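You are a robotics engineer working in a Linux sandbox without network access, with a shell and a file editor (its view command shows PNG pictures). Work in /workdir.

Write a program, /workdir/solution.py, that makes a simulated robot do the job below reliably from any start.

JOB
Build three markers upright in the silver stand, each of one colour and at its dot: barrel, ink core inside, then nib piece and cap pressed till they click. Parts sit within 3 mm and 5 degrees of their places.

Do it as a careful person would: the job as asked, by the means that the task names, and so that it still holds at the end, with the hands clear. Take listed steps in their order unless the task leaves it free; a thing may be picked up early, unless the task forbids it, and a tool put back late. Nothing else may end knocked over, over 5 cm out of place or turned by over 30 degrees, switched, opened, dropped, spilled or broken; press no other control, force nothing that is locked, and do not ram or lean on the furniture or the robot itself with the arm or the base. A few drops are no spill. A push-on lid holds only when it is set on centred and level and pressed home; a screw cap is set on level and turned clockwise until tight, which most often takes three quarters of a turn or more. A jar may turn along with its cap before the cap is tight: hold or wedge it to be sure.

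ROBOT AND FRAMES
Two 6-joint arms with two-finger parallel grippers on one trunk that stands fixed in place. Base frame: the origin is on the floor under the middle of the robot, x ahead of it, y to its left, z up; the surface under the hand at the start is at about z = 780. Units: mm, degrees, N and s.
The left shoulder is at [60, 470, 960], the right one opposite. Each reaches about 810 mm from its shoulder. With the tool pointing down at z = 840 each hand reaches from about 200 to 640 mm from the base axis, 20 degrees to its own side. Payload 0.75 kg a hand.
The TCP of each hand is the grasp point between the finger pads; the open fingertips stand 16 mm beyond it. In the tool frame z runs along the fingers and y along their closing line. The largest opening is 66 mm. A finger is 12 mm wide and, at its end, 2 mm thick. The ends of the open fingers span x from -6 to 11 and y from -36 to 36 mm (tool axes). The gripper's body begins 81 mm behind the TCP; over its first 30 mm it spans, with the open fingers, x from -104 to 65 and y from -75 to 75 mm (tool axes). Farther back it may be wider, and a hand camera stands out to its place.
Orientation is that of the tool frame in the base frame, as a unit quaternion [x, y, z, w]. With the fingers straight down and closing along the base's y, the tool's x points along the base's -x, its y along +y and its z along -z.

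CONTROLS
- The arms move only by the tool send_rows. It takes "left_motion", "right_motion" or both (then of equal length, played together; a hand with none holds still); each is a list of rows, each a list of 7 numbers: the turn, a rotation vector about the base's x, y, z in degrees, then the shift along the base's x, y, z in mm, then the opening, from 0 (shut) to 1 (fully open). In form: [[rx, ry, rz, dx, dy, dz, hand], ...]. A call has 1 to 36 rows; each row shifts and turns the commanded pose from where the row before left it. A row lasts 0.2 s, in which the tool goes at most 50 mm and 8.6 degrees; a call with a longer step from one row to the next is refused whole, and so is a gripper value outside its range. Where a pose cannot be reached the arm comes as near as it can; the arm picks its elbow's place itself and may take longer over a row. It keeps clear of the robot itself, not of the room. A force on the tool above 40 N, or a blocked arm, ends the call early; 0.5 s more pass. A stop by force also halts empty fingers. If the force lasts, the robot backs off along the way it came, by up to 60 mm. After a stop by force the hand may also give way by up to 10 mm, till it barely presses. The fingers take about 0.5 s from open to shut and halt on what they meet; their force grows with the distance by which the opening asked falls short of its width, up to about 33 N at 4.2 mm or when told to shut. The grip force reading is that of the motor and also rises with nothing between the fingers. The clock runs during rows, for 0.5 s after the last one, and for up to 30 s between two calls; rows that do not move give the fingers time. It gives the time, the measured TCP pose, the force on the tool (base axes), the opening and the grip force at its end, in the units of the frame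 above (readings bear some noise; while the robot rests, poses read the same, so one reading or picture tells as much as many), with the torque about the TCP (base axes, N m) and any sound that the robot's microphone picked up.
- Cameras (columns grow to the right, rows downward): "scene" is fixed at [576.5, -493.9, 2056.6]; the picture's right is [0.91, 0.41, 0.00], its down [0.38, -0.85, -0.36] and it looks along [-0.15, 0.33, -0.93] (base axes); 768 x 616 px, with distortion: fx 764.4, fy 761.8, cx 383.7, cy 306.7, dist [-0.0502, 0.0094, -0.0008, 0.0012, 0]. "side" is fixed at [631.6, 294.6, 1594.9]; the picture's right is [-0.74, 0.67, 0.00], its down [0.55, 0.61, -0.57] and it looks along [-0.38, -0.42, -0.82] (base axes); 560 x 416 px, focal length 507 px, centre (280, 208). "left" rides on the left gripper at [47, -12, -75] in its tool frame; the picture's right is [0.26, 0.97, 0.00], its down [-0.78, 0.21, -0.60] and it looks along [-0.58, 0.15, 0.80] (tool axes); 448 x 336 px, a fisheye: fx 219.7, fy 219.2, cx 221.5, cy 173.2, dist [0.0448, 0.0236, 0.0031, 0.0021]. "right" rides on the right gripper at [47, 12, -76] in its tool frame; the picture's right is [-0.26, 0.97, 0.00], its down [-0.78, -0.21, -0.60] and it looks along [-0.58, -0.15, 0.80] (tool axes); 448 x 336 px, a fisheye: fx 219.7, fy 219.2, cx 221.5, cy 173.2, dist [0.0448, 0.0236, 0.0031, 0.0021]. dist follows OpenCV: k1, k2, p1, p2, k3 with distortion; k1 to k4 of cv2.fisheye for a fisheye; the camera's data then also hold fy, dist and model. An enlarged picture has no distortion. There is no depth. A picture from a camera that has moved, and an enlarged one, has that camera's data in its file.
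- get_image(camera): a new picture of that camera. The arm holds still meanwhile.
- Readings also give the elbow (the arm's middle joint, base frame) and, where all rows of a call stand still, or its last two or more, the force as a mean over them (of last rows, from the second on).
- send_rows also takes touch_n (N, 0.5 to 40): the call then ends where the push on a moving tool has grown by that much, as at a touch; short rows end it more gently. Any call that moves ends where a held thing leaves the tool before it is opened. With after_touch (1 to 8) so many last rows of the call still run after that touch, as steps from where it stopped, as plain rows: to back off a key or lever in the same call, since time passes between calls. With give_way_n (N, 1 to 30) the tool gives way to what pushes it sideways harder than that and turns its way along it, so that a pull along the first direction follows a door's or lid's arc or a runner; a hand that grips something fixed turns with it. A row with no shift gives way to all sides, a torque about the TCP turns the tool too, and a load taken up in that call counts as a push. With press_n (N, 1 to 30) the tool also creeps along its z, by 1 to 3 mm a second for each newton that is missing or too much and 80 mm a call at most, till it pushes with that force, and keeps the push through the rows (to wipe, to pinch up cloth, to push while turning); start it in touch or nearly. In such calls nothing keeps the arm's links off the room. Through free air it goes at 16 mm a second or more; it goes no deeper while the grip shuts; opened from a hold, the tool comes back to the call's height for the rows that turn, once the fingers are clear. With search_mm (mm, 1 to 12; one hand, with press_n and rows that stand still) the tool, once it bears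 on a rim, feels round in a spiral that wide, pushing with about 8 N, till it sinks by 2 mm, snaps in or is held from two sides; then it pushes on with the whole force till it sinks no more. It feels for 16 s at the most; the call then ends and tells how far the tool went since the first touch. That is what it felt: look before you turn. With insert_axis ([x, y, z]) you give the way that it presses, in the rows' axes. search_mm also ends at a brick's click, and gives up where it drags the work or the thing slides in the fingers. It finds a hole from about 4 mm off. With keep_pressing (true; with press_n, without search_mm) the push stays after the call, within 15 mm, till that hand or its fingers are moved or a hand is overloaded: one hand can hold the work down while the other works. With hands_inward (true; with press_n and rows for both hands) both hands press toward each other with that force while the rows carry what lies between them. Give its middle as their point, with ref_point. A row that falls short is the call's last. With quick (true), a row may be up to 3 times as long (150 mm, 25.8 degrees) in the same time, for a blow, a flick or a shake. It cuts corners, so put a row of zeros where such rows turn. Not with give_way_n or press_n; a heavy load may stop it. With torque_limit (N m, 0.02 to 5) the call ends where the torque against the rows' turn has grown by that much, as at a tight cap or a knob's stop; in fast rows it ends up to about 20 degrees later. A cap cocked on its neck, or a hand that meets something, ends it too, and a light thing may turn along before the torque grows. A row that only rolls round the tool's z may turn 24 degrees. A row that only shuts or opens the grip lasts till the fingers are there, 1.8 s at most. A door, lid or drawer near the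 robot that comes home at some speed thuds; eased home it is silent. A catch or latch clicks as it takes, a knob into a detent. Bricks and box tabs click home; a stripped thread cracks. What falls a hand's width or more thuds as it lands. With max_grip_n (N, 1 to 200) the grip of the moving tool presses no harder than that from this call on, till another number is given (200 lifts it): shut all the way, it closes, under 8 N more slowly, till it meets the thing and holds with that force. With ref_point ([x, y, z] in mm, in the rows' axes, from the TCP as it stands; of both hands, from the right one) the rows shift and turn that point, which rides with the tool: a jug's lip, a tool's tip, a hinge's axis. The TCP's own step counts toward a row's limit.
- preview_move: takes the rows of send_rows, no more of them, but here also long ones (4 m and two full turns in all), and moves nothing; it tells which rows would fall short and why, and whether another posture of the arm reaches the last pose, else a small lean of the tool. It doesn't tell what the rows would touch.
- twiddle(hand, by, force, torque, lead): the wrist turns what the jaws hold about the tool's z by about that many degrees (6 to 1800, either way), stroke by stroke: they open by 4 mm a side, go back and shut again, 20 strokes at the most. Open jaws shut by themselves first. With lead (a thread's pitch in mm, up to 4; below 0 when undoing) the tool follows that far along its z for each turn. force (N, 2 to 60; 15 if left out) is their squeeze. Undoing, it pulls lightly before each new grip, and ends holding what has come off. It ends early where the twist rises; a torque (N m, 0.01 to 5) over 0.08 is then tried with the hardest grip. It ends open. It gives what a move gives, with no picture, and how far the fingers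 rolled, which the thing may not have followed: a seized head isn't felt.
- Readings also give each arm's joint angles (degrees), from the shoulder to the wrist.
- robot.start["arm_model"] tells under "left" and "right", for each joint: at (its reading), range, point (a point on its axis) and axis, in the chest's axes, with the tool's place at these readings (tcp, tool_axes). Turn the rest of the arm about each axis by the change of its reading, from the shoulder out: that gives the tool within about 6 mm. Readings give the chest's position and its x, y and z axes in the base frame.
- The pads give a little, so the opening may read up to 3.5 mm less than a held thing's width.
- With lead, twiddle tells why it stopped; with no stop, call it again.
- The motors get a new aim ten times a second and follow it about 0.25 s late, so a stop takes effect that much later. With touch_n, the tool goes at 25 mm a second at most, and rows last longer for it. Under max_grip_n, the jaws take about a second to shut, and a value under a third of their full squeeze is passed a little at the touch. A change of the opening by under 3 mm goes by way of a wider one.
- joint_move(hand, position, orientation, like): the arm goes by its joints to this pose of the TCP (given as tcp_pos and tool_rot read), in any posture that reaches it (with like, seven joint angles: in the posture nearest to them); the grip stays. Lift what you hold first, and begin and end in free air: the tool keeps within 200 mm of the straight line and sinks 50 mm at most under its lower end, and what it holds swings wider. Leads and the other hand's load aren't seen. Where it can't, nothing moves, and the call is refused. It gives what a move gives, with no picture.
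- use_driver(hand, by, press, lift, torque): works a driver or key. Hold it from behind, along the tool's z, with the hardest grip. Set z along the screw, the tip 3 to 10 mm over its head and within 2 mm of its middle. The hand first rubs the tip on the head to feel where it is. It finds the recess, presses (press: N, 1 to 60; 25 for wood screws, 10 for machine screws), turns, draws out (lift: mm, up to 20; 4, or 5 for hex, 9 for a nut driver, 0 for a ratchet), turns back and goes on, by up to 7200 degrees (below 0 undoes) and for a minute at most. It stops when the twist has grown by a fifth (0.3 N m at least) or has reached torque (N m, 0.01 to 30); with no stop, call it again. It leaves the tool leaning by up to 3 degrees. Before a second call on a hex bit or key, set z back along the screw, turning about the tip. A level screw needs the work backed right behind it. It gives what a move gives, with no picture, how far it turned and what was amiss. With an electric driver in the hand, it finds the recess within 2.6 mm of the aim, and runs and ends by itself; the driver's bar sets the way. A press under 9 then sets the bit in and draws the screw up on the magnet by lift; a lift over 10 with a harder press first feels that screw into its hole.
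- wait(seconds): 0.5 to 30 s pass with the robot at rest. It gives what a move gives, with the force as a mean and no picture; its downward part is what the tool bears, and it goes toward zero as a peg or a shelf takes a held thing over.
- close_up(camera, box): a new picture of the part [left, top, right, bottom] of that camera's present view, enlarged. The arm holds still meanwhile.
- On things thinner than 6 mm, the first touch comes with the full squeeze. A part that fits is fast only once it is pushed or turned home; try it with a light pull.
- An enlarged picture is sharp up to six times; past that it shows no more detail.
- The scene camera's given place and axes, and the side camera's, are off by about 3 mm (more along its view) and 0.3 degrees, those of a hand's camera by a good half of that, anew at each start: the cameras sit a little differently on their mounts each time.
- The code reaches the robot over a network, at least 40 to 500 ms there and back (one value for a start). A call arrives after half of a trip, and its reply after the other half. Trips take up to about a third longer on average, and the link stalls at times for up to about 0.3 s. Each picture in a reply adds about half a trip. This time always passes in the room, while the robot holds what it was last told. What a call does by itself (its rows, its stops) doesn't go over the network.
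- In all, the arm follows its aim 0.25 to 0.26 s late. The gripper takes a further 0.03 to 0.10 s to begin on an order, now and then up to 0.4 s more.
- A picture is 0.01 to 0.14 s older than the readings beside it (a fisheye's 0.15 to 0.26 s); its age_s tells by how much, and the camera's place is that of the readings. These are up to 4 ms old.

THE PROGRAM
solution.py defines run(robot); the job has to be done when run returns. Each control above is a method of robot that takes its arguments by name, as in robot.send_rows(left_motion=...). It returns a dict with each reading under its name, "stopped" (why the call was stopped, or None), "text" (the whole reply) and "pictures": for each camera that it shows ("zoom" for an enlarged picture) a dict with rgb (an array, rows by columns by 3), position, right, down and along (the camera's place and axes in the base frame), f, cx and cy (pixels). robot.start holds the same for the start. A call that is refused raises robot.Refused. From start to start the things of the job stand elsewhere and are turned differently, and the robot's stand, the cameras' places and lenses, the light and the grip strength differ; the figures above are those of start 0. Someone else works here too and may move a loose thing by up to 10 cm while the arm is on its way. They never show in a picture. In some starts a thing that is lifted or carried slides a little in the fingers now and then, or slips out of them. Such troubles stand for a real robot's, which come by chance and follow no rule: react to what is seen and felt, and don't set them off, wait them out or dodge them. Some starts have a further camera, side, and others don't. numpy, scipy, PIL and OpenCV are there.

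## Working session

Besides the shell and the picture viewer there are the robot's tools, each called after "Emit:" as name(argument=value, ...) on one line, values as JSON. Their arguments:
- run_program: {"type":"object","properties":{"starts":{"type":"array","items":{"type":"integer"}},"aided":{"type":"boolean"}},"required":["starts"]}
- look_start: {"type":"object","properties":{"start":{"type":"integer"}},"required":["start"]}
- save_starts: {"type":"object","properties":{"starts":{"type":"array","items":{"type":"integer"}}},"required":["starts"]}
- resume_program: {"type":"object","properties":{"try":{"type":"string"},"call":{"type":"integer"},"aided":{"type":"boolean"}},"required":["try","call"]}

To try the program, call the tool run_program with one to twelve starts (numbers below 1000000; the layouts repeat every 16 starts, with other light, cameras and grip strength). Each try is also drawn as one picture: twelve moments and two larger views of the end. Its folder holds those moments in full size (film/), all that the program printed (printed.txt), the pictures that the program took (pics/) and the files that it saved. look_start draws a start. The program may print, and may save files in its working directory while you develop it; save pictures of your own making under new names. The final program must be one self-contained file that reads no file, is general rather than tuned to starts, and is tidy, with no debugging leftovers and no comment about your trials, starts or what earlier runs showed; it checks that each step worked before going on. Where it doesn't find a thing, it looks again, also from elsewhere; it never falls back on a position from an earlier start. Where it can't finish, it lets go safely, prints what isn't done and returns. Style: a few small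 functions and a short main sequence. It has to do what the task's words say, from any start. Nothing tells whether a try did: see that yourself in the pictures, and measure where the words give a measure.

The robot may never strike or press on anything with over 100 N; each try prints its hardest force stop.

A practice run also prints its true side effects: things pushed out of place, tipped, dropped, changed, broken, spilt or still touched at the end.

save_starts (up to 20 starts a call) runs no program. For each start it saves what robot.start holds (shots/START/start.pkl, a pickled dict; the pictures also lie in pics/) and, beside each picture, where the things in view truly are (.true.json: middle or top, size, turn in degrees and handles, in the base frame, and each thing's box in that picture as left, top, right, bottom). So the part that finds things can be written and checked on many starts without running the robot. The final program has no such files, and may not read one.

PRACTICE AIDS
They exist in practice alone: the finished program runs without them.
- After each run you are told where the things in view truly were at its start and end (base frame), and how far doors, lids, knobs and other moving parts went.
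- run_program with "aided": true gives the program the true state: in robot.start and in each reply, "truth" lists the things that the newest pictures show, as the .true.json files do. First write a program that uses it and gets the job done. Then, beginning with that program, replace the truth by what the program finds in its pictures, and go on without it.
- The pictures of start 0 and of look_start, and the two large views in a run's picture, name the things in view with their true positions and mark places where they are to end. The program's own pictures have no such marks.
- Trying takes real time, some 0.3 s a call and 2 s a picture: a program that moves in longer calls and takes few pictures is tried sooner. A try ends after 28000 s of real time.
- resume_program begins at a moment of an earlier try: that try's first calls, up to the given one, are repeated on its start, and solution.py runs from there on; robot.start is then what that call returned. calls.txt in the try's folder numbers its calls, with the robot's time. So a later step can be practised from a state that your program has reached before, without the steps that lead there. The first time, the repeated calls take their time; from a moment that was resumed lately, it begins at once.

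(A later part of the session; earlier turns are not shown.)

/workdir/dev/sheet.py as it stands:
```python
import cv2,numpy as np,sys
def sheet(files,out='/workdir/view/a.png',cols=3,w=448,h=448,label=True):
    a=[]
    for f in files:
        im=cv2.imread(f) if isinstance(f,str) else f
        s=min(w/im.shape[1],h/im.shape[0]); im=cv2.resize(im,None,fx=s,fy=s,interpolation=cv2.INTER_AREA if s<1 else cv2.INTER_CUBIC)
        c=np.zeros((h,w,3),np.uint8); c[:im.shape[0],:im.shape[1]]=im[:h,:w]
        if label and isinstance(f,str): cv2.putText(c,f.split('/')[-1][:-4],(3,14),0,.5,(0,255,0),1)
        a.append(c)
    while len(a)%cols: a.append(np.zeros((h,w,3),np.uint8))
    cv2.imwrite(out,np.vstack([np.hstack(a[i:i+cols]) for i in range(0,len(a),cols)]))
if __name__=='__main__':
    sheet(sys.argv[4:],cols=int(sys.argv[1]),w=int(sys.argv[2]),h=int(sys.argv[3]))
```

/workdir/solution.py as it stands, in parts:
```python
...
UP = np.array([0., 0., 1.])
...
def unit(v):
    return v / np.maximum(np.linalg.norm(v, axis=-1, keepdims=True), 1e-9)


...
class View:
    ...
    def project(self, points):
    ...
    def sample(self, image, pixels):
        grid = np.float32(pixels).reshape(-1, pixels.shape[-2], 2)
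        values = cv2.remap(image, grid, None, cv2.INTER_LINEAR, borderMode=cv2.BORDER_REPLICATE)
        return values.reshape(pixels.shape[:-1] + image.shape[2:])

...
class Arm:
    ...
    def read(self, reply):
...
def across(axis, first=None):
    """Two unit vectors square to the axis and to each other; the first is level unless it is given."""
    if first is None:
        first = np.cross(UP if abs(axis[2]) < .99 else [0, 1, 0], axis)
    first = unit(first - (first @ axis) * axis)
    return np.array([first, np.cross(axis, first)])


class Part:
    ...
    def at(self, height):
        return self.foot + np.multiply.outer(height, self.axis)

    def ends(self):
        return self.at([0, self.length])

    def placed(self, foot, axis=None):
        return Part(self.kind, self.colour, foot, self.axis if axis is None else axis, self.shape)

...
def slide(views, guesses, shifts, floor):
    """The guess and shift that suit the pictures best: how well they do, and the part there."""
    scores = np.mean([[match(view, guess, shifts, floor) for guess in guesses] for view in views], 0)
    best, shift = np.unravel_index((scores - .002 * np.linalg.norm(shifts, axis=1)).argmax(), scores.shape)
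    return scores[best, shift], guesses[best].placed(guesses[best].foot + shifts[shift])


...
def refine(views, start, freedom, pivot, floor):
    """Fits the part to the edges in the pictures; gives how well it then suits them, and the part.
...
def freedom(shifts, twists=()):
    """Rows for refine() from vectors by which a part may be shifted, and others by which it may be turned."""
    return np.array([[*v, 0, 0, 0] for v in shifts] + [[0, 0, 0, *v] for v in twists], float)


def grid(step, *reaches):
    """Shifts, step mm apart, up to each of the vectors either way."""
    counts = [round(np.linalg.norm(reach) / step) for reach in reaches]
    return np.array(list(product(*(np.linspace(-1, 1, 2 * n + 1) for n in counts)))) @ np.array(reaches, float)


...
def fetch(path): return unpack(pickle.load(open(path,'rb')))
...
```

```bash
cd /workdir; W=170 ./lg 034 'cal |identify|end |survey' | cut -c1-190; W=175 ./lg 034 'PICK|own sees|line_up|lower|entered|seated|press|DONE|TROUBLE|!| ok ' | head -150
```

```text
[24 t62 r69] cal left [-.32 .37 -.89 .64 -1.99 -6.01 0. -.01 .1 -.03 .02 0. -5.16 -1.59 1.25 -2.47 .67 1.73 -.17 -.25 -.42] [.13, .09, .14, .11, .12, .14, .08] tips [-.03
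[42 t125 r141] cal right [.32 -.14 .43 -.08 -1.19 1.49 -0. -.02 -.16 -.13 .06 0. .79 -3.81 -1.83 -.49 .41 2.63 -.05 -.08 -.21] [.1, .16, .08, .05, .09, .07, .11] tips [-.
[51 t141 r166] identify blue [369.02 -419.66] 2046 -> blue cap foot [373.46 -405.46 787.87] mid [372.43 -422.92 787.45] axis [-.06 -1. -.02] | others [('cap', False_, .96
[53 t145 r171] identify purple [285.54 -296.51] 2081 -> purple cap foot [269.04 -300.35 790.52] mid [286.53 -299.9 790.12] axis [1. .03 -.02] | others [('cap', False_, 1.
[55 t150 r176] identify red [473.24 -384.26] 1058 -> red core foot [458.98 -374.64 792.79] lean [-.05 .13] | others [('core', True_, 1.0), ('barrel', True_, .26)]
[57 t153 r180] identify blue [473.28 -330.05] 900 -> blue core foot [458.98 -322.34 793.14] lean [-.1 .16] | others [('core', True_, 1.0), ('cap', True_, .35), ('nib', Tr
[59 t157 r185] identify purple [472.98 -275.66] 910 -> purple core foot [458.81 -270.67 793.45] lean [-.15 .24] | others [('core', True_, 1.0), ('cap', True_, .31), ('bar
[61 t162 r191] identify blue [486.77 -24.16] 771 -> blue barrel foot [458.7 -32.67 791.34] lean [-.29 .15] | others [('barrel', True_, .55), ('core', True_, .24)]
[63 t167 r197] identify red [324.16 -230.69] 689 -> red cap foot [321.02 -227.82 790.45] lean [.03 -.08] | others [('cap', True_, .79), ('barrel', True_, .42), ('barrel',
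[65 t171 r203] identify purple [310.28 -123.88] 307 -> purple nib foot [310.56 -123.48 790.76] lean [.04 .23] | others [('nib', True_, .84), ('nib', True_, .84), ('nib', 
[68 t184 r216] identify purple [484.42 89.] 1214 -> purple barrel foot [460.9 71.07 791.13] lean [.16 -.55] | others [('barrel', True_, .97), ('core', True_, .29)]
[70 t187 r219] identify red [484.71 32.26] 1134 -> red barrel foot [460.08 18.22 790.79] lean [.2 -.48] | others [('barrel', True_, .96), ('core', True_, .28)]
[72 t192 r224] identify blue [325.04 38.98] 286 -> blue nib foot [325.98 38.58 790.64] lean [.05 -.2] | others [('nib', True_, .77), ('nib', False_, .35), ('nib', False_,
[74 t196 r229] identify red [303.4 70.68] 197 -> red nib foot [306.99 72.55 791.02] lean [-.07 -.09] | others [('nib', True_, .82), ('nib', True_, .37), ('cap', True_, .1
[74 t196 r229] survey done, missing []
[77 t209 r241] end 014 0 45 [.47 -.53 -.7] [-.06 -1. -.02]
[79 t213 r246] end 015 0 60 [.58 -.64 -.5] [-.06 -1. -.02]
[81 t221 r256] end 016 180 45 [.54 .47 -.7] [-.06 -1. -.02]
[83 t226 r261] end 017 180 60 [.65 .57 -.5] [-.06 -1. -.02]
[86 t236 r270] end 018 0 45 [.61 .36 -.7] [1. .03 -.02]
[88 t242 r278] end 019 0 60 [.86 .02 -.5] [1. .03 -.02]
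[91 t254 r289] end 020 180 45 [-.51 .49 -.71] [1. .03 -.02]
[93 t258 r293] end 021 180 60 [-.63 .6 -.5] [1. .03 -.02]
[93 t258 r293] PICK right cost .3 blue barrel foot [458.7 -32.67 791.34] lean [-.29 .15] grasp tilt 23 TRUE [455.0, -32.0, 841.0] tilt 0
[97 t271 r307] line_up 1 calls; off [.02 1.34 6.73] q [47.63 37.88 69.9 .68 51.01 -3.8]
[98 t273 r309] lower 1 calls; left -2.1 at [457.27 -31.87 869.06] push .7
[106 t294 r350] own sees [.25 .74 2.29] watcher shift [-1.37 -.36 .31] in-hand change [-1.53 -.49 -1.92] twist [.27 .31 -.11]
[109 t301 r363] line_up 3 calls; off [1.21 1.21 8.16] q [36.8 10.88 106.82 -3.38 42. 8.01]
[110 t304 r369] lower 1 calls; left 1.6 at [427.44 -207.16 822.95] push .9
[112 t304 r373] own sees [-.76 -.42 -.39] watcher shift [-1.96 -.41 .21] in-hand change [1.02 .82 .6] twist [-.39 .08 .16]
[112 t304 r373] entered [426.84 -206.66 826.92]
[113 t308 r381] seated True off [.17 -.05 -25.89] push 1.0
[115 t312 r386] DONE blue barrel TRUE [423.0, -205.0, 847.0] tilt 0
[116 t312 r388] fit 025 ok .95 blue barrel foot [429.44 -206.48 798.] lean [0. 0.] moved [2.09 .49 4.] TRUE [423.0, -205.0, 847.0] tilt 0
[116 t312 r388] PICK right cost .6 red barrel foot [460.08 18.22 790.79] lean [.2 -.48] grasp tilt 30 TRUE [455.0, 20.0, 841.0] tilt 0
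[121 t330 r407] line_up 1 calls; off [.52 -.62 3.68] q [51.12 42.26 64.77 -1.42 44.78 .77]
[122 t331 r409] lower 1 calls; left 2.9 at [458.82 18.77 873.82] push 1.3
[130 t353 r451] own sees [.12 1.4 2.02] watcher shift [-1.33 -.38 .1] in-hand change [-1.64 .25 -3.45] twist [-.45 .6 .26]
[132 t359 r458] line_up 2 calls; off [1.29 1.79 9.25] q [51.59 21.47 92.62 -23.7 43.71 45.93]
[133 t362 r463] lower 1 calls; left -.2 at [426.6 -96.72 820.82] push .2
[135 t362 r466] own sees [-.62 -.72 .03] watcher shift [-1.95 -.67 .42] in-hand change [.34 .5 -.16] twist [.12 -.43 -.07]
[135 t362 r466] entered [426.42 -96.31 827.09]
[136 t366 r471] seated True off [.38 .68 -25.84] push .1
[138 t370 r475] DONE red barrel TRUE [423.0, -95.0, 847.0] tilt 0
[139 t370 r477] fit 029 ok .90 red barrel foot [428.97 -96.32 798.] lean [0. 0.] moved [2.04 .65 4.] TRUE [423.0, -95.0, 847.0] tilt 0
[139 t370 r477] PICK right cost 2.3 purple barrel foot [460.9 71.07 791.13] lean [.16 -.55] grasp tilt 38 TRUE [455.0, 72.0, 841.0] tilt 0
[144 t386 r491] line_up 1 calls; off [1.57 .21 6.98] q [54.49 47.6 57.19 -4.79 39.5 6.41]
[145 t388 r493] lower 1 calls; left -.5 at [459.6 70.77 870.24] push .6
[154 t414 r533] own sees [-.21 .88 2.09] watcher shift [-1.82 .22 .89] in-hand change [-1.29 .97 -1.66] twist [-.23 -.23 .18]
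[156 t420 r539] line_up 2 calls; off [1.27 2.45 9.72] q [52.15 16.94 102.58 -42.02 45.39 76.79]
[157 t423 r542] lower 1 calls; left 4.8 at [426.91 -150.64 825.91] push 6.8
[157 t423 r542] entered None
[163 t436 r565] own sees [.05 .64 2.08] watcher shift [-.89 -.1 .92] in-hand change [.88 -.79 -1.08] twist [.21 1.56 -.17]
[166 t444 r574] line_up 3 calls; off [1.07 1.86 8.17] q [52.75 16.71 104.18 -45.61 44.17 80.3]
[167 t447 r578] lower 1 calls; left .4 at [425.94 -151.86 821.44] push 1.3
[169 t447 r581] own sees [-.28 .08 -.73] watcher shift [-1.18 .28 .26] in-hand change [-.36 .07 1.14] twist [-.27 -1.24 .21]
[169 t447 r581] entered [426.91 -151.25 826.33]
[170 t451 r586] seated True off [-.08 .07 -27.53] push -.4
[172 t455 r590] DONE purple barrel TRUE [423.0, -150.0, 847.0] tilt 0
[173 t455 r592] fit 034 ok .99 purple barrel foot [427.83 -152.15 797.] lean [0. 0.] moved [.69 -.18 3.] TRUE [423.0, -150.0, 847.0] tilt 0
[173 t455 r592] PICK right cost .0 blue core foot [458.98 -322.34 793.14] lean [-.1 .16] grasp tilt 0 TRUE [455.0, -320.0, 830.0] tilt 0
[180 t478 r608] line_up 2 calls; off [2.72 .57 8.07] q [20.73 21.12 96.86 -.4 62.38 .61]
[181 t480 r610] lower 1 calls; left -.2 at [460.88 -322.1 862.49] push 1.2
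[187 t496 r636] own sees [-.35 .85 1.37] watcher shift [-.83 -.7 .51] in-hand change [-1.48 .53 -.29] twist [-.74 -.35 0.]
[188 t499 r639] line_up 1 calls; off [-.09 .65 6.58] q [36.28 20.96 76.29 -.7 84.9 5.5]
[189 t502 r642] lower 1 calls; left -.4 at [425.61 -206.41 891.27] push -.3
[191 t502 r645] own sees [-.49 -.22 -.32] watcher shift [-.97 -.78 .52] in-hand change [-.11 .3 -0.] twist [-.04 -.03 0.]
[191 t502 r645] entered [426.41 -206.35 898.68]
[192 t507 r653] seated True off [.92 -1.69 -60.4] push -1.8
[194 t511 r659] DONE blue core TRUE [423.0, -205.0, 848.0] tilt 0
[195 t511 r660] fit 038 ok .03 blue core foot [427.98 -206.63 851.] lean [0. 0.] moved [.63 .34 26.] TRUE [423.0, -205.0, 848.0] tilt 0
[195 t511 r660] PICK right cost .0 purple core foot [458.81 -270.67 793.45] lean [-.15 .24] grasp tilt 0 TRUE [455.0, -268.0, 830.0] tilt 0
[201 t528 r681] line_up 2 calls; off [1.86 -.49 5.9] q [26.86 25.04 90.87 -.33 65.28 -3.5]
[202 t530 r683] lower 1 calls; left -.7 at [459.3 -270.84 862.28] push .9
[208 t547 r712] own sees [-1.07 .6 1.23] watcher shift [-.29 -.32 .04] in-hand change [-.49 .49 1.46] twist [-.63 .2 -.01]
[212 t557 r724] line_up 4 calls; off [.66 .65 8.66] q [41.5 28.16 64.29 -.69 89.7 .13]
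[213 t559 r729] lower 1 calls; left .3 at [426.64 -151.58 891.48] push 1.0
[215 t559 r732] own sees [-.09 .06 -.29] watcher shift [-.2 -.27 .12] in-hand change [-.18 .62 -0.] twist [-.03 .03 -0.]
[215 t559 r732] entered [425.86 -151.36 898.6]
[216 t565 r742] seated True off [-.36 -1.99 -59.44] push -1.3
[218 t569 r747] DONE purple core TRUE [423.0, -151.0, 848.0] tilt 0
[219 t569 r749] fit 042 ok .08 purple core foot [427.14 -151.97 825.] lean [0. 0.] moved [0. 0. 0.] TRUE [423.0, -151.0, 848.0] tilt 0
[219 t569 r749] PICK right cost .1 red core foot [458.98 -374.64 792.79] lean [-.05 .13] grasp tilt 15 TRUE [455.0, -372.0, 830.0] tilt 0
[225 t588 r765] line_up 2 calls; off [1.34 -.51 7.02] q [14.11 10.86 114.04 -1.41 41.4 3.88]
[226 t590 r767] lower 1 calls; left -.3 at [458.94 -374.89 863.38] push .0
[232 t606 r796] own sees [-.72 1.33 .34] watcher shift [-1.79 .07 -.37] in-hand change [-2.98 .44 .7] twist [-.35 -1.05 .09]
[235 t614 r806] line_up 3 calls; off [1.35 .98 6.81] q [46.43 25.58 69.89 -2.02 73.11 5.72]
[236 t617 r810] lower 1 calls; left -1.1 at [426.61 -96.01 889.16] push .3
[238 t617 r813] own sees [.15 -.2 .19] watcher shift [-1.44 -.03 -.08] in-hand change [1. .16 -.23] twist [-.09 .17 .02]
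[238 t617 r813] entered [426.29 -95.91 897.54]
[239 t622 r821] seated True off [.19 .51 -57.72] push -2.1
[241 t626 r825] DONE red core TRUE [423.0, -94.0, 848.0] tilt 0
[242 t626 r826] fit 046 ok .03 red core foot [425.5 -97.04 825.] lean [0. 0.] moved [-1.43 -.07 0.] TRUE [423.0, -94.0, 848.0] tilt 0
[242 t626 r826] PICK right cost .0 purple nib foot [310.56 -123.48 790.76] lean [.04 .23] grasp tilt 0 TRUE [307.0, -121.0, 809.0] tilt 0
[247 t643 r844] line_up 1 calls; off [1.67 .77 6.6] q [54.17 27.22 97.69 -.14 56.89 2.9]
[248 t645 r846] lower 1 calls; left -.1 at [310.46 -124.51 814.1] push .9
[254 t662 r874] own sees [-.68 .51 .74] watcher shift [-.14 -.13 -.13] in-hand change [-.87 .93 -1.62] twist [-.25 -.62 -0.]
[256 t667 r882] line_up 2 calls; off [.22 .06 7.69] q [41.16 30.02 70.7 -.35 82.59 .03]
[257 t670 r886] lower 1 calls; left 1.2 at [425.94 -152.65 894.07] push 1.5
[259 t670 r891] own sees [-1.43 -1.89 -.16] watcher shift [-.29 -.33 -.23] in-hand change [1.24 -.31 1.64] twist [.32 .43 .01]
[259 t670 r891] entered [424.84 -153.43 898.15]
[262 t676 r901] ! send_rows heard: snap
[263 t677 r904] press 3 calls; clicked True off [-.31 .11 .84] push -2.7
[263 t677 r904] seated True off [-.31 .11 -9.16] push -2.7
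[265 t682 r911] DONE purple nib TRUE [423.0, -150.0, 907.0] tilt 0
[266 t682 r912] fit 050 ok .79 purple nib foot [427.49 -151.35 888.] lean [0. 0.] moved [.35 .62 4.] TRUE [423.0, -150.0, 907.0] tilt 0
[266 t682 r912] PICK right cost .1 blue nib foot [325.98 38.58 790.64] lean [.05 -.2] grasp tilt 15 TRUE [321.0, 41.0, 809.0] tilt 0
[271 t700 r930] line_up 1 calls; off [.51 -.1 3.06] q [62.81 43.86 68.77 -.99 54.69 2.21]
[272 t702 r931] lower 1 calls; left 1.7 at [323.22 38.34 818.03] push 1.5
[278 t720 r964] own sees [-.34 .54 -.01] watcher shift [-1.02 -.27 -.6] in-hand change [-.91 .85 .19] twist [-.1 -.95 .03]
[279 t723 r967] line_up 1 calls; off [1.63 .77 8.83] q [36.31 13.44 96.58 -1.7 58.09 6.19]
[280 t726 r971] lower 1 calls; left 4.1 at [427.6 -206.42 896.34] push 3.0
[280 t726 r971] entered None
[284 t732 r983] own sees [-.43 .74 .09] watcher shift [-.84 -.33 -.26] in-hand change [.39 -.39 .56] twist [-.08 .33 .02]
[285 t736 r987] line_up 1 calls; off [.43 1.11 7.29] q [36.66 13.3 96.97 -2.1 57.66 6.81]
[286 t738 r991] lower 1 calls; left -.6 at [425.39 -205.62 891.69] push 1.1
[288 t738 r995] own sees [-1.44 .33 -.38] watcher shift [-1.21 -.29 -.77] in-hand change [.85 -.02 .36] twist [-.24 1.95 .05]
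[288 t738 r995] entered [425.48 -205.93 896.91]
[291 t744 r1007] ! send_rows heard: snap
[292 t745 r1010] press 3 calls; clicked True off [.17 -.86 .04] push .7
[292 t745 r1010] seated True off [.17 -.86 -9.96] push .7
[294 t750 r1013] DONE blue nib TRUE [423.0, -205.0, 907.0] tilt 0
[295 t750 r1015] fit 055 ok .82 blue nib foot [427.98 -206.63 888.] lean [0. 0.] moved [.63 .34 4.] TRUE [423.0, -205.0, 907.0] tilt 0
[295 t750 r1015] PICK right cost .1 red nib foot [306.99 72.55 791.02] lean [-.07 -.09] grasp tilt 23 TRUE [302.0, 75.0, 809.0] tilt 0
[300 t767 r1030] line_up 1 calls; off [1.4 .49 5.85] q [66.57 43.63 70.31 -3.99 45.82 8.]
[301 t769 r1032] lower 1 calls; left -.9 at [303.68 71.74 815.77] push 1.2
[307 t786 r1058] own sees [-.51 1.27 -.25] watcher shift [-1.38 -.38 -1.05] in-hand change [-.91 .78 1.16] twist [-.4 -1.56 .16]
[308 t790 r1062] line_up 1 calls; off [.75 1.06 8.77] q [46.74 22.64 84.38 -3.59 54.37 7.11]
[309 t792 r1066] lower 1 calls; left -.9 at [425.56 -96.46 891.21] push .4
[311 t792 r1069] own sees [-.69 -.71 .32] watcher shift [-1.48 -.36 -1.22] in-hand change [.7 -.27 .25] twist [.21 1.77 -.09]
[311 t792 r1069] entered [425.42 -96.55 897.11]
[313 t797 r1077] ! send_rows heard: snap
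[314 t798 r1079] press 2 calls; clicked True off [-.01 .06 .07] push .0
[314 t798 r1079] seated True off [-.01 .06 -9.93] push .0
[316 t803 r1082] DONE red nib TRUE [423.0, -95.0, 907.0] tilt 0
[317 t803 r1083] fit 059 ok .83 red nib foot [428.12 -96.2 888.] lean [0. 0.] moved [1.2 .78 4.] TRUE [423.0, -95.0, 907.0] tilt 0
[317 t803 r1084] PICK right cost .1 red cap foot [321.02 -227.82 790.45] lean [.03 -.08] grasp tilt 7 TRUE [316.0, -226.0, 808.0] tilt 0
[322 t820 r1096] line_up 1 calls; off [1.5 1.5 8.59] q [43.39 12.11 122.77 -.66 38.76 2.93]
[323 t822 r1097] lower 1 calls; left 2.3 at [318.76 -228.92 816.31] push 1.5
[329 t839 r1123] own sees [-.85 .94 .13] watcher shift [-2.04 .41 -1.4] in-hand change [-1.16 .48 -.53] twist [.13 .05 -.02]
[331 t845 r1129] line_up 2 calls; off [.67 .41 9.13] q [45.77 31.46 64.53 -.49 79.25 4.1]
[332 t848 r1133] lower 1 calls; left -.6 at [426.53 -96.31 908.54] push 1.5
[334 t848 r1136] own sees [8.35 1.4 .07] watcher shift [6.52 .8 -1.25] in-hand change [.69 -.13 .68] twist [.01 -.17 -0.]
[334 t848 r1136] entered None
[338 t855 r1148] own sees [-.69 1.21 .71] watcher shift [-1.44 .28 -.95] in-hand change [-1.84 -.43 -1.33] twist [1.15 -4.09 -.14]
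[339 t859 r1153] line_up 1 calls; off [-.19 .6 6.31] q [45.24 35.18 58.58 1.07 85.5 3.8]
[340 t861 r1156] lower 1 calls; left -1.1 at [425.47 -96.29 908.43] push .0
[342 t861 r1159] own sees [2.55 -.35 -.02] watcher shift [3.18 .49 -.87] in-hand change [-.19 .09 .94] twist [-.07 -.56 -.01]
[342 t861 r1159] entered None
[346 t868 r1170] own sees [-1.15 .8 .43] watcher shift [-1.94 .34 -1.18] in-hand change [1.93 .51 1.02] twist [-1.27 5.08 .15]
[347 t872 r1174] line_up 1 calls; off [.95 .17 8.03] q [45.86 30.71 65.76 -.8 77.96 4.39]
[348 t875 r1177] lower 1 calls; left .5 at [426.27 -96.78 909.93] push 2.2
[350 t875 r1180] own sees [2.32 -.16 -.38] watcher shift [.25 .35 -.91] in-hand change [-2.5 -1. -.09] twist [1.32 -4.58 -.16]
[350 t875 r1180] entered [428.2 -95.92 914.51]
[353 t880 r1190] ! send_rows heard: snap
[354 t882 r1193] press 3 calls; clicked True off [1.21 1. -.56] push 1.2
[354 t882 r1193] seated True off [1.21 1. -13.56] push 1.2
[356 t886 r1196] DONE red cap TRUE [423.0, -95.0, 919.0] tilt 0
[357 t886 r1197] fit 067 ok .87 red cap foot [427.64 -96.93 900.] lean [0. 0.] moved [.71 .04 2.] TRUE [423.0, -95.0, 919.0] tilt 0
[357 t886 r1198] PICK right cost 11.1 blue cap foot [373.46 -405.46 787.87] mid [372.43 -422.92 787.45] axis [-.06 -1. -.02] grasp tilt 60 TRUE [366.0, -420.0, 787.0] tilt 90
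[365 t914 r1221] line_up 3 calls; off [3.24 -1.01 8.09] q [-11.51 16.77 130.15 43.27 45.81 50.69]
[366 t916 r1223] lower 1 calls; left 1.3 at [369.71 -429.66 790.75] push 2.2
[373 t938 r1255] own sees [-2.03 .68 -.69] watcher shift [-2.84 -.14 -1.39] in-hand change [1.78 .3 -.37] twist [.07 2.02 -.12]
[376 t946 r1264] line_up 3 calls; off [.53 .76 5.98] q [15.4 41.24 69.2 51.92 107.78 -126.31]
[377 t949 r1267] lower 1 calls; left -1.8 at [425.32 -205.04 906.67] push .3
[379 t949 r1270] own sees [.63 -.7 .53] watcher shift [-1.7 -.38 -.03] in-hand change [.55 .81 -1.67] twist [-.08 .61 .14]
[379 t949 r1270] entered [426.17 -207.26 913.44]
[382 t954 r1279] ! send_rows heard: snap
[383 t956 r1283] ! send_rows heard: pop
[383 t956 r1283] press 3 calls; clicked True off [.46 2.6 .64] push 3.2
[383 t956 r1283] seated True off [.46 2.6 -12.36] push 3.2
[385 t960 r1288] DONE blue cap TRUE [423.0, -205.0, 919.0] tilt 0
[386 t960 r1290] fit 071 ok .95 blue cap foot [428.05 -206.81 901.] lean [0. 0.] moved [.7 .16 3.] TRUE [423.0, -205.0, 919.0] tilt 0
```

```bash
cd /workdir; W=175 ./lg 034 'PICK|own sees|line_up|lower|entered|seated|press|DONE|TROUBLE|!| ok ' | tail -n +151; cd runs/034_start11; python3 ../../dev/sheet.py 4 400 400 end0*.png; ls /workdir/view view 2>/dev/null
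```

```text
[386 t960 r1290] PICK right cost 11.3 purple cap foot [269.04 -300.35 790.52] mid [286.53 -299.9 790.12] axis [1. .03 -.02] grasp tilt 83 TRUE [282.0, -296.0, 787.0] tilt 90
[394 t987 r1309] line_up 3 calls; off [2.68 2.69 8.96] q [33.63 14.33 126.51 6.01 47.69 27.51]
[395 t989 r1311] lower 1 calls; left 2.8 at [291.02 -297.68 791.37] push 1.5
[402 t1008 r1335] own sees [1.17 -.78 -.13] watcher shift [.24 1.22 -3.27] in-hand change [1.93 -.54 3.95] twist [0. -.92 -.02]
[404 t1014 r1343] line_up 2 calls; off [-.06 -.07 7.7] q [66.28 36.83 90.57 -78.5 90.7 124.1]
[405 t1017 r1347] lower 1 calls; left 12.2 at [430.55 -151.83 921.03] push 15.2
[405 t1017 r1347] entered None
[409 t1023 r1358] own sees [.72 -.48 -.14] watcher shift [-.34 1.23 -3.25] in-hand change [-3.75 -.24 -1.45] twist [.07 .11 -.43]
[410 t1027 r1362] line_up 1 calls; off [.95 1.04 11.56] q [66.4 36.47 92.08 -80.13 89.92 127.31]
[411 t1030 r1367] lower 1 calls; left 16.0 at [431.08 -150.04 924.87] push 17.4
[411 t1030 r1367] entered None
[415 t1036 r1380] own sees [.74 -.84 .12] watcher shift [.13 1.01 -2.65] in-hand change [.04 .24 .29] twist [.07 -.43 -.47]
[419 t1046 r1395] line_up 4 calls; off [1.06 1.08 10.84] q [66.25 35.52 92.84 -79.4 88.74 129.32]
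[420 t1049 r1401] lower 1 calls; left 14.8 at [431.02 -150.88 923.91] push 16.9
[420 t1049 r1401] entered None
[424 t1055 r1413] own sees [.49 -1. -.05] watcher shift [.03 1.02 -2.66] in-hand change [.01 -.49 -.02] twist [.01 -.62 -.14]
[425 t1059 r1417] line_up 1 calls; off [1.06 .83 10.93] q [66.32 35.69 92.77 -79.61 88.9 128.41]
[426 t1062 r1421] lower 1 calls; left 15.7 at [430.69 -150.8 924.67] push 18.1
[426 t1062 r1421] entered None
[430 t1068 r1432] own sees [.3 -.87 .32] watcher shift [-.06 .9 -2.35] in-hand change [-.06 .28 -.48] twist [.04 .41 -.18]
[431 t1072 r1438] line_up 1 calls; off [.9 .88 11.15] q [66.3 35.47 93.14 -79.83 88.7 128.62]
[432 t1075 r1444] lower 1 calls; left 15.5 at [431.19 -151.39 924.75] push 16.3
[432 t1075 r1444] entered None
[436 t1081 r1458] own sees [-.03 -.51 -.1] watcher shift [-.44 1.11 -2.93] in-hand change [3.45 -.05 .39] twist [-.06 .18 .41]
[438 t1087 r1467] line_up 2 calls; off [.88 .34 8.39] q [66.32 35.3 93.39 -80.01 88.44 127.2]
[439 t1089 r1473] lower 1 calls; left 12.6 at [430.08 -151.22 921.43] push 15.2
[439 t1089 r1473] entered None
[440 t1092 r1477] TROUBLE in insert : the purple cap does not go in
/workdir/view:
a.png
b.png
scenes0.png
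scenes1.png
scenes2.png
scenes3.png
```

View /workdir/view/a.png

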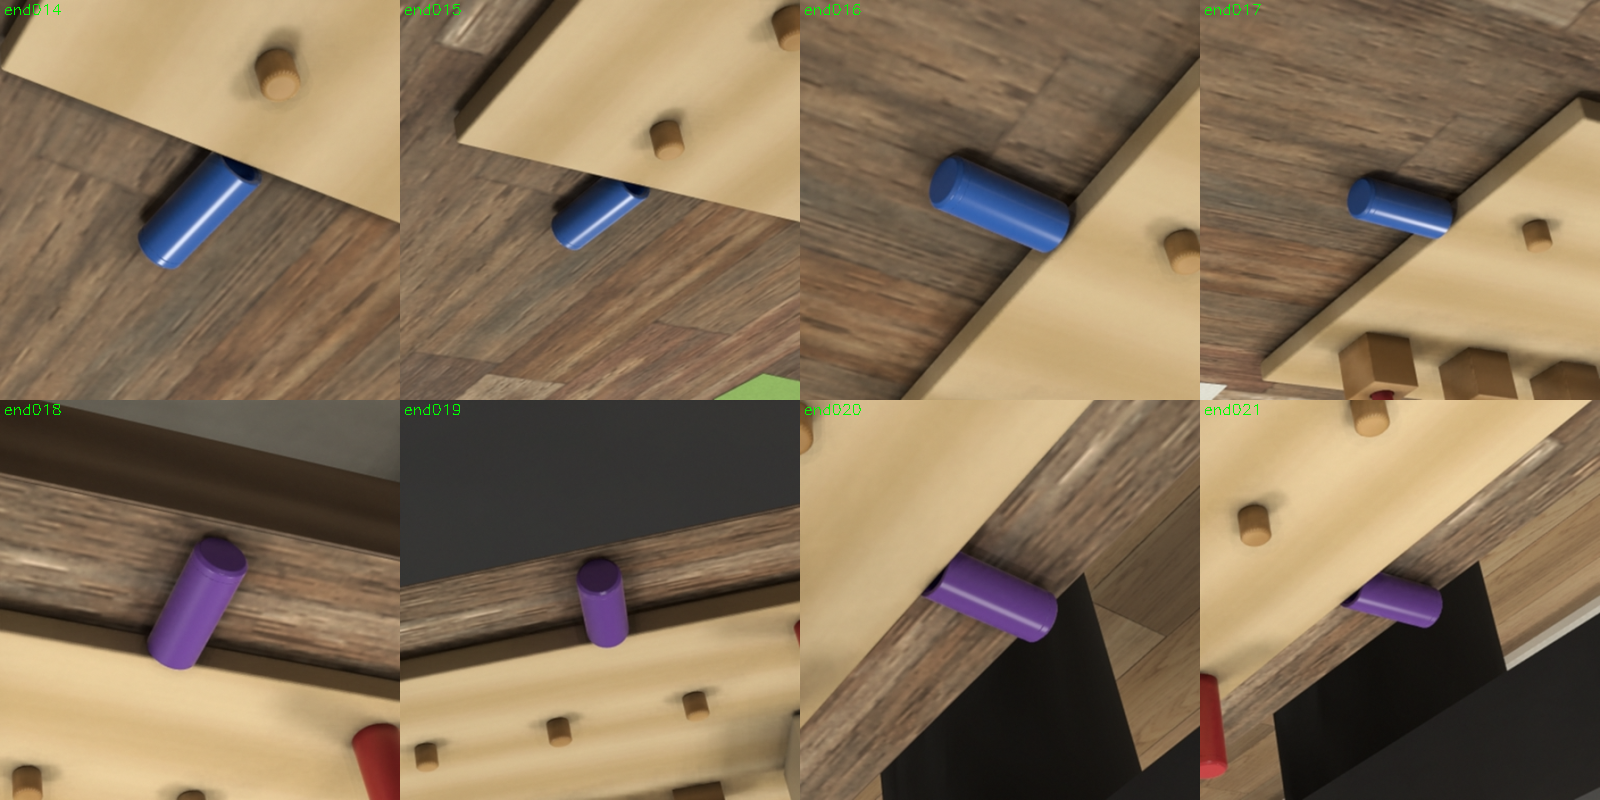

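```bash
cd /workdir; cat > dev/t4.py <<'E'
import glob,os,sys
os.chdir('/tmp')
exec(open('/workdir/solution.py').read())
ims=[]
for f in sorted(glob.glob('/workdir/runs/0*/end0*.pkl')):
    v,p=fetch(f)
    _,p=slide([v],[p],grid(1,6*X,6*Y),0)
    s,p=refine([v],p,freedom(2*np.eye(3),across(p.axis)*[[5],[8]]),17,0)
    if (p.foot-v.place)@p.axis<0: p=p.placed(p.ends()[1],-p.axis)
    g=np.float32(v.rgb.max(2))
    pts=grid(.5,*across(p.axis)*4.5); pts=pts[np.linalg.norm(pts,axis=1)<4.5]
    face=v.sample(g,v.project(p.foot+pts)); side=v.sample(g,v.project(p.at(np.arange(8,30,1.))[:,None]+grid(1,5*across(p.axis)[0])+4*UP))
    print(f[-26:],'%.2f'%s,'sight',round(unit(p.foot-v.place)@p.axis,2),'face',np.percentile(face,[5,15,50,85]),'side',np.percentile(side,[15,50,85]),'ratio %.2f'%(np.percentile(face,10)/np.median(side)))
    u=v.project(p.foot).astype(int); im=cv2.copyMakeBorder(v.rgb,60,60,60,60,0)[u[1]:u[1]+120,u[0]:u[0]+120]
    im=cv2.resize(np.uint8(255*(im/255.)**.6),None,fx=3,fy=3,interpolation=cv2.INTER_CUBIC)
    for q in v.project(p.foot+4.5*np.array([[np.cos(a),np.sin(a)] for a in np.arange(0,6.3,.4)])@across(p.axis)): cv2.circle(im,tuple(np.int32((q-u+60.5)*3)),1,(0,255,0))
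    ims.append(im[...,::-1])
while len(ims)%4: ims.append(0*ims[0])
cv2.imwrite('/workdir/view/a.png',np.vstack([np.hstack(ims[i:i+4]) for i in range(0,len(ims),4)]))
E
python3 dev/t4.py
```

```text
runs/025_start3/end014.pkl 0.76 sight 0.4 face [ 74.04 115.22 139.75 159.18] side [117.98 139.87 155.72] ratio 0.68
runs/025_start3/end015.pkl 0.73 sight 0.62 face [178.   200.5  222.12 224.78] side [118.95 137.92 147.4 ] ratio 1.38
runs/025_start3/end016.pkl 1.00 sight 0.55 face [49.02 53.06 55.35 56.67] side [124.69 143.6  148.15] ratio 0.36
runs/025_start3/end017.pkl 0.98 sight 0.74 face [54.49 57.01 60.36 62.18] side [129.05 143.38 149.06] ratio 0.39
uns/034_start11/end014.pkl 0.77 sight 0.48 face [ 23.19  31.26  41.85 185.65] side [144.93 171.68 214.7 ] ratio 0.16
uns/034_start11/end015.pkl 0.74 sight 0.57 face [ 26.58  29.35 192.8  202.09] side [141.75 177.93 205.85] ratio 0.16
uns/034_start11/end016.pkl 0.96 sight 0.5 face [87.56 91.16 95.09 98.87] side [148.33 174.42 181.72] ratio 0.51
uns/034_start11/end017.pkl 0.83 sight 0.58 face [89.07 92.88 96.93 99.78] side [144.09 177.25 209.6 ] ratio 0.51
uns/034_start11/end018.pkl 1.00 sight 0.61 face [60.31 61.52 62.85 65.09] side [143.06 154.96 158.98] ratio 0.39
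uns/034_start11/end019.pkl 1.00 sight 0.86 face [50.97 52.36 54.63 55.81] side [124.14 139.2  141.88] ratio 0.37
uns/034_start11/end020.pkl 0.79 sight 0.49 face [ 73.85 151.95 198.48 205.02] side [120.91 139.07 151.44] ratio 0.91
uns/034_start11/end021.pkl 0.74 sight 0.6 face [175.47 198.7  224.12 225.95] side [123.07 147.56 166.66] ratio 1.28
```

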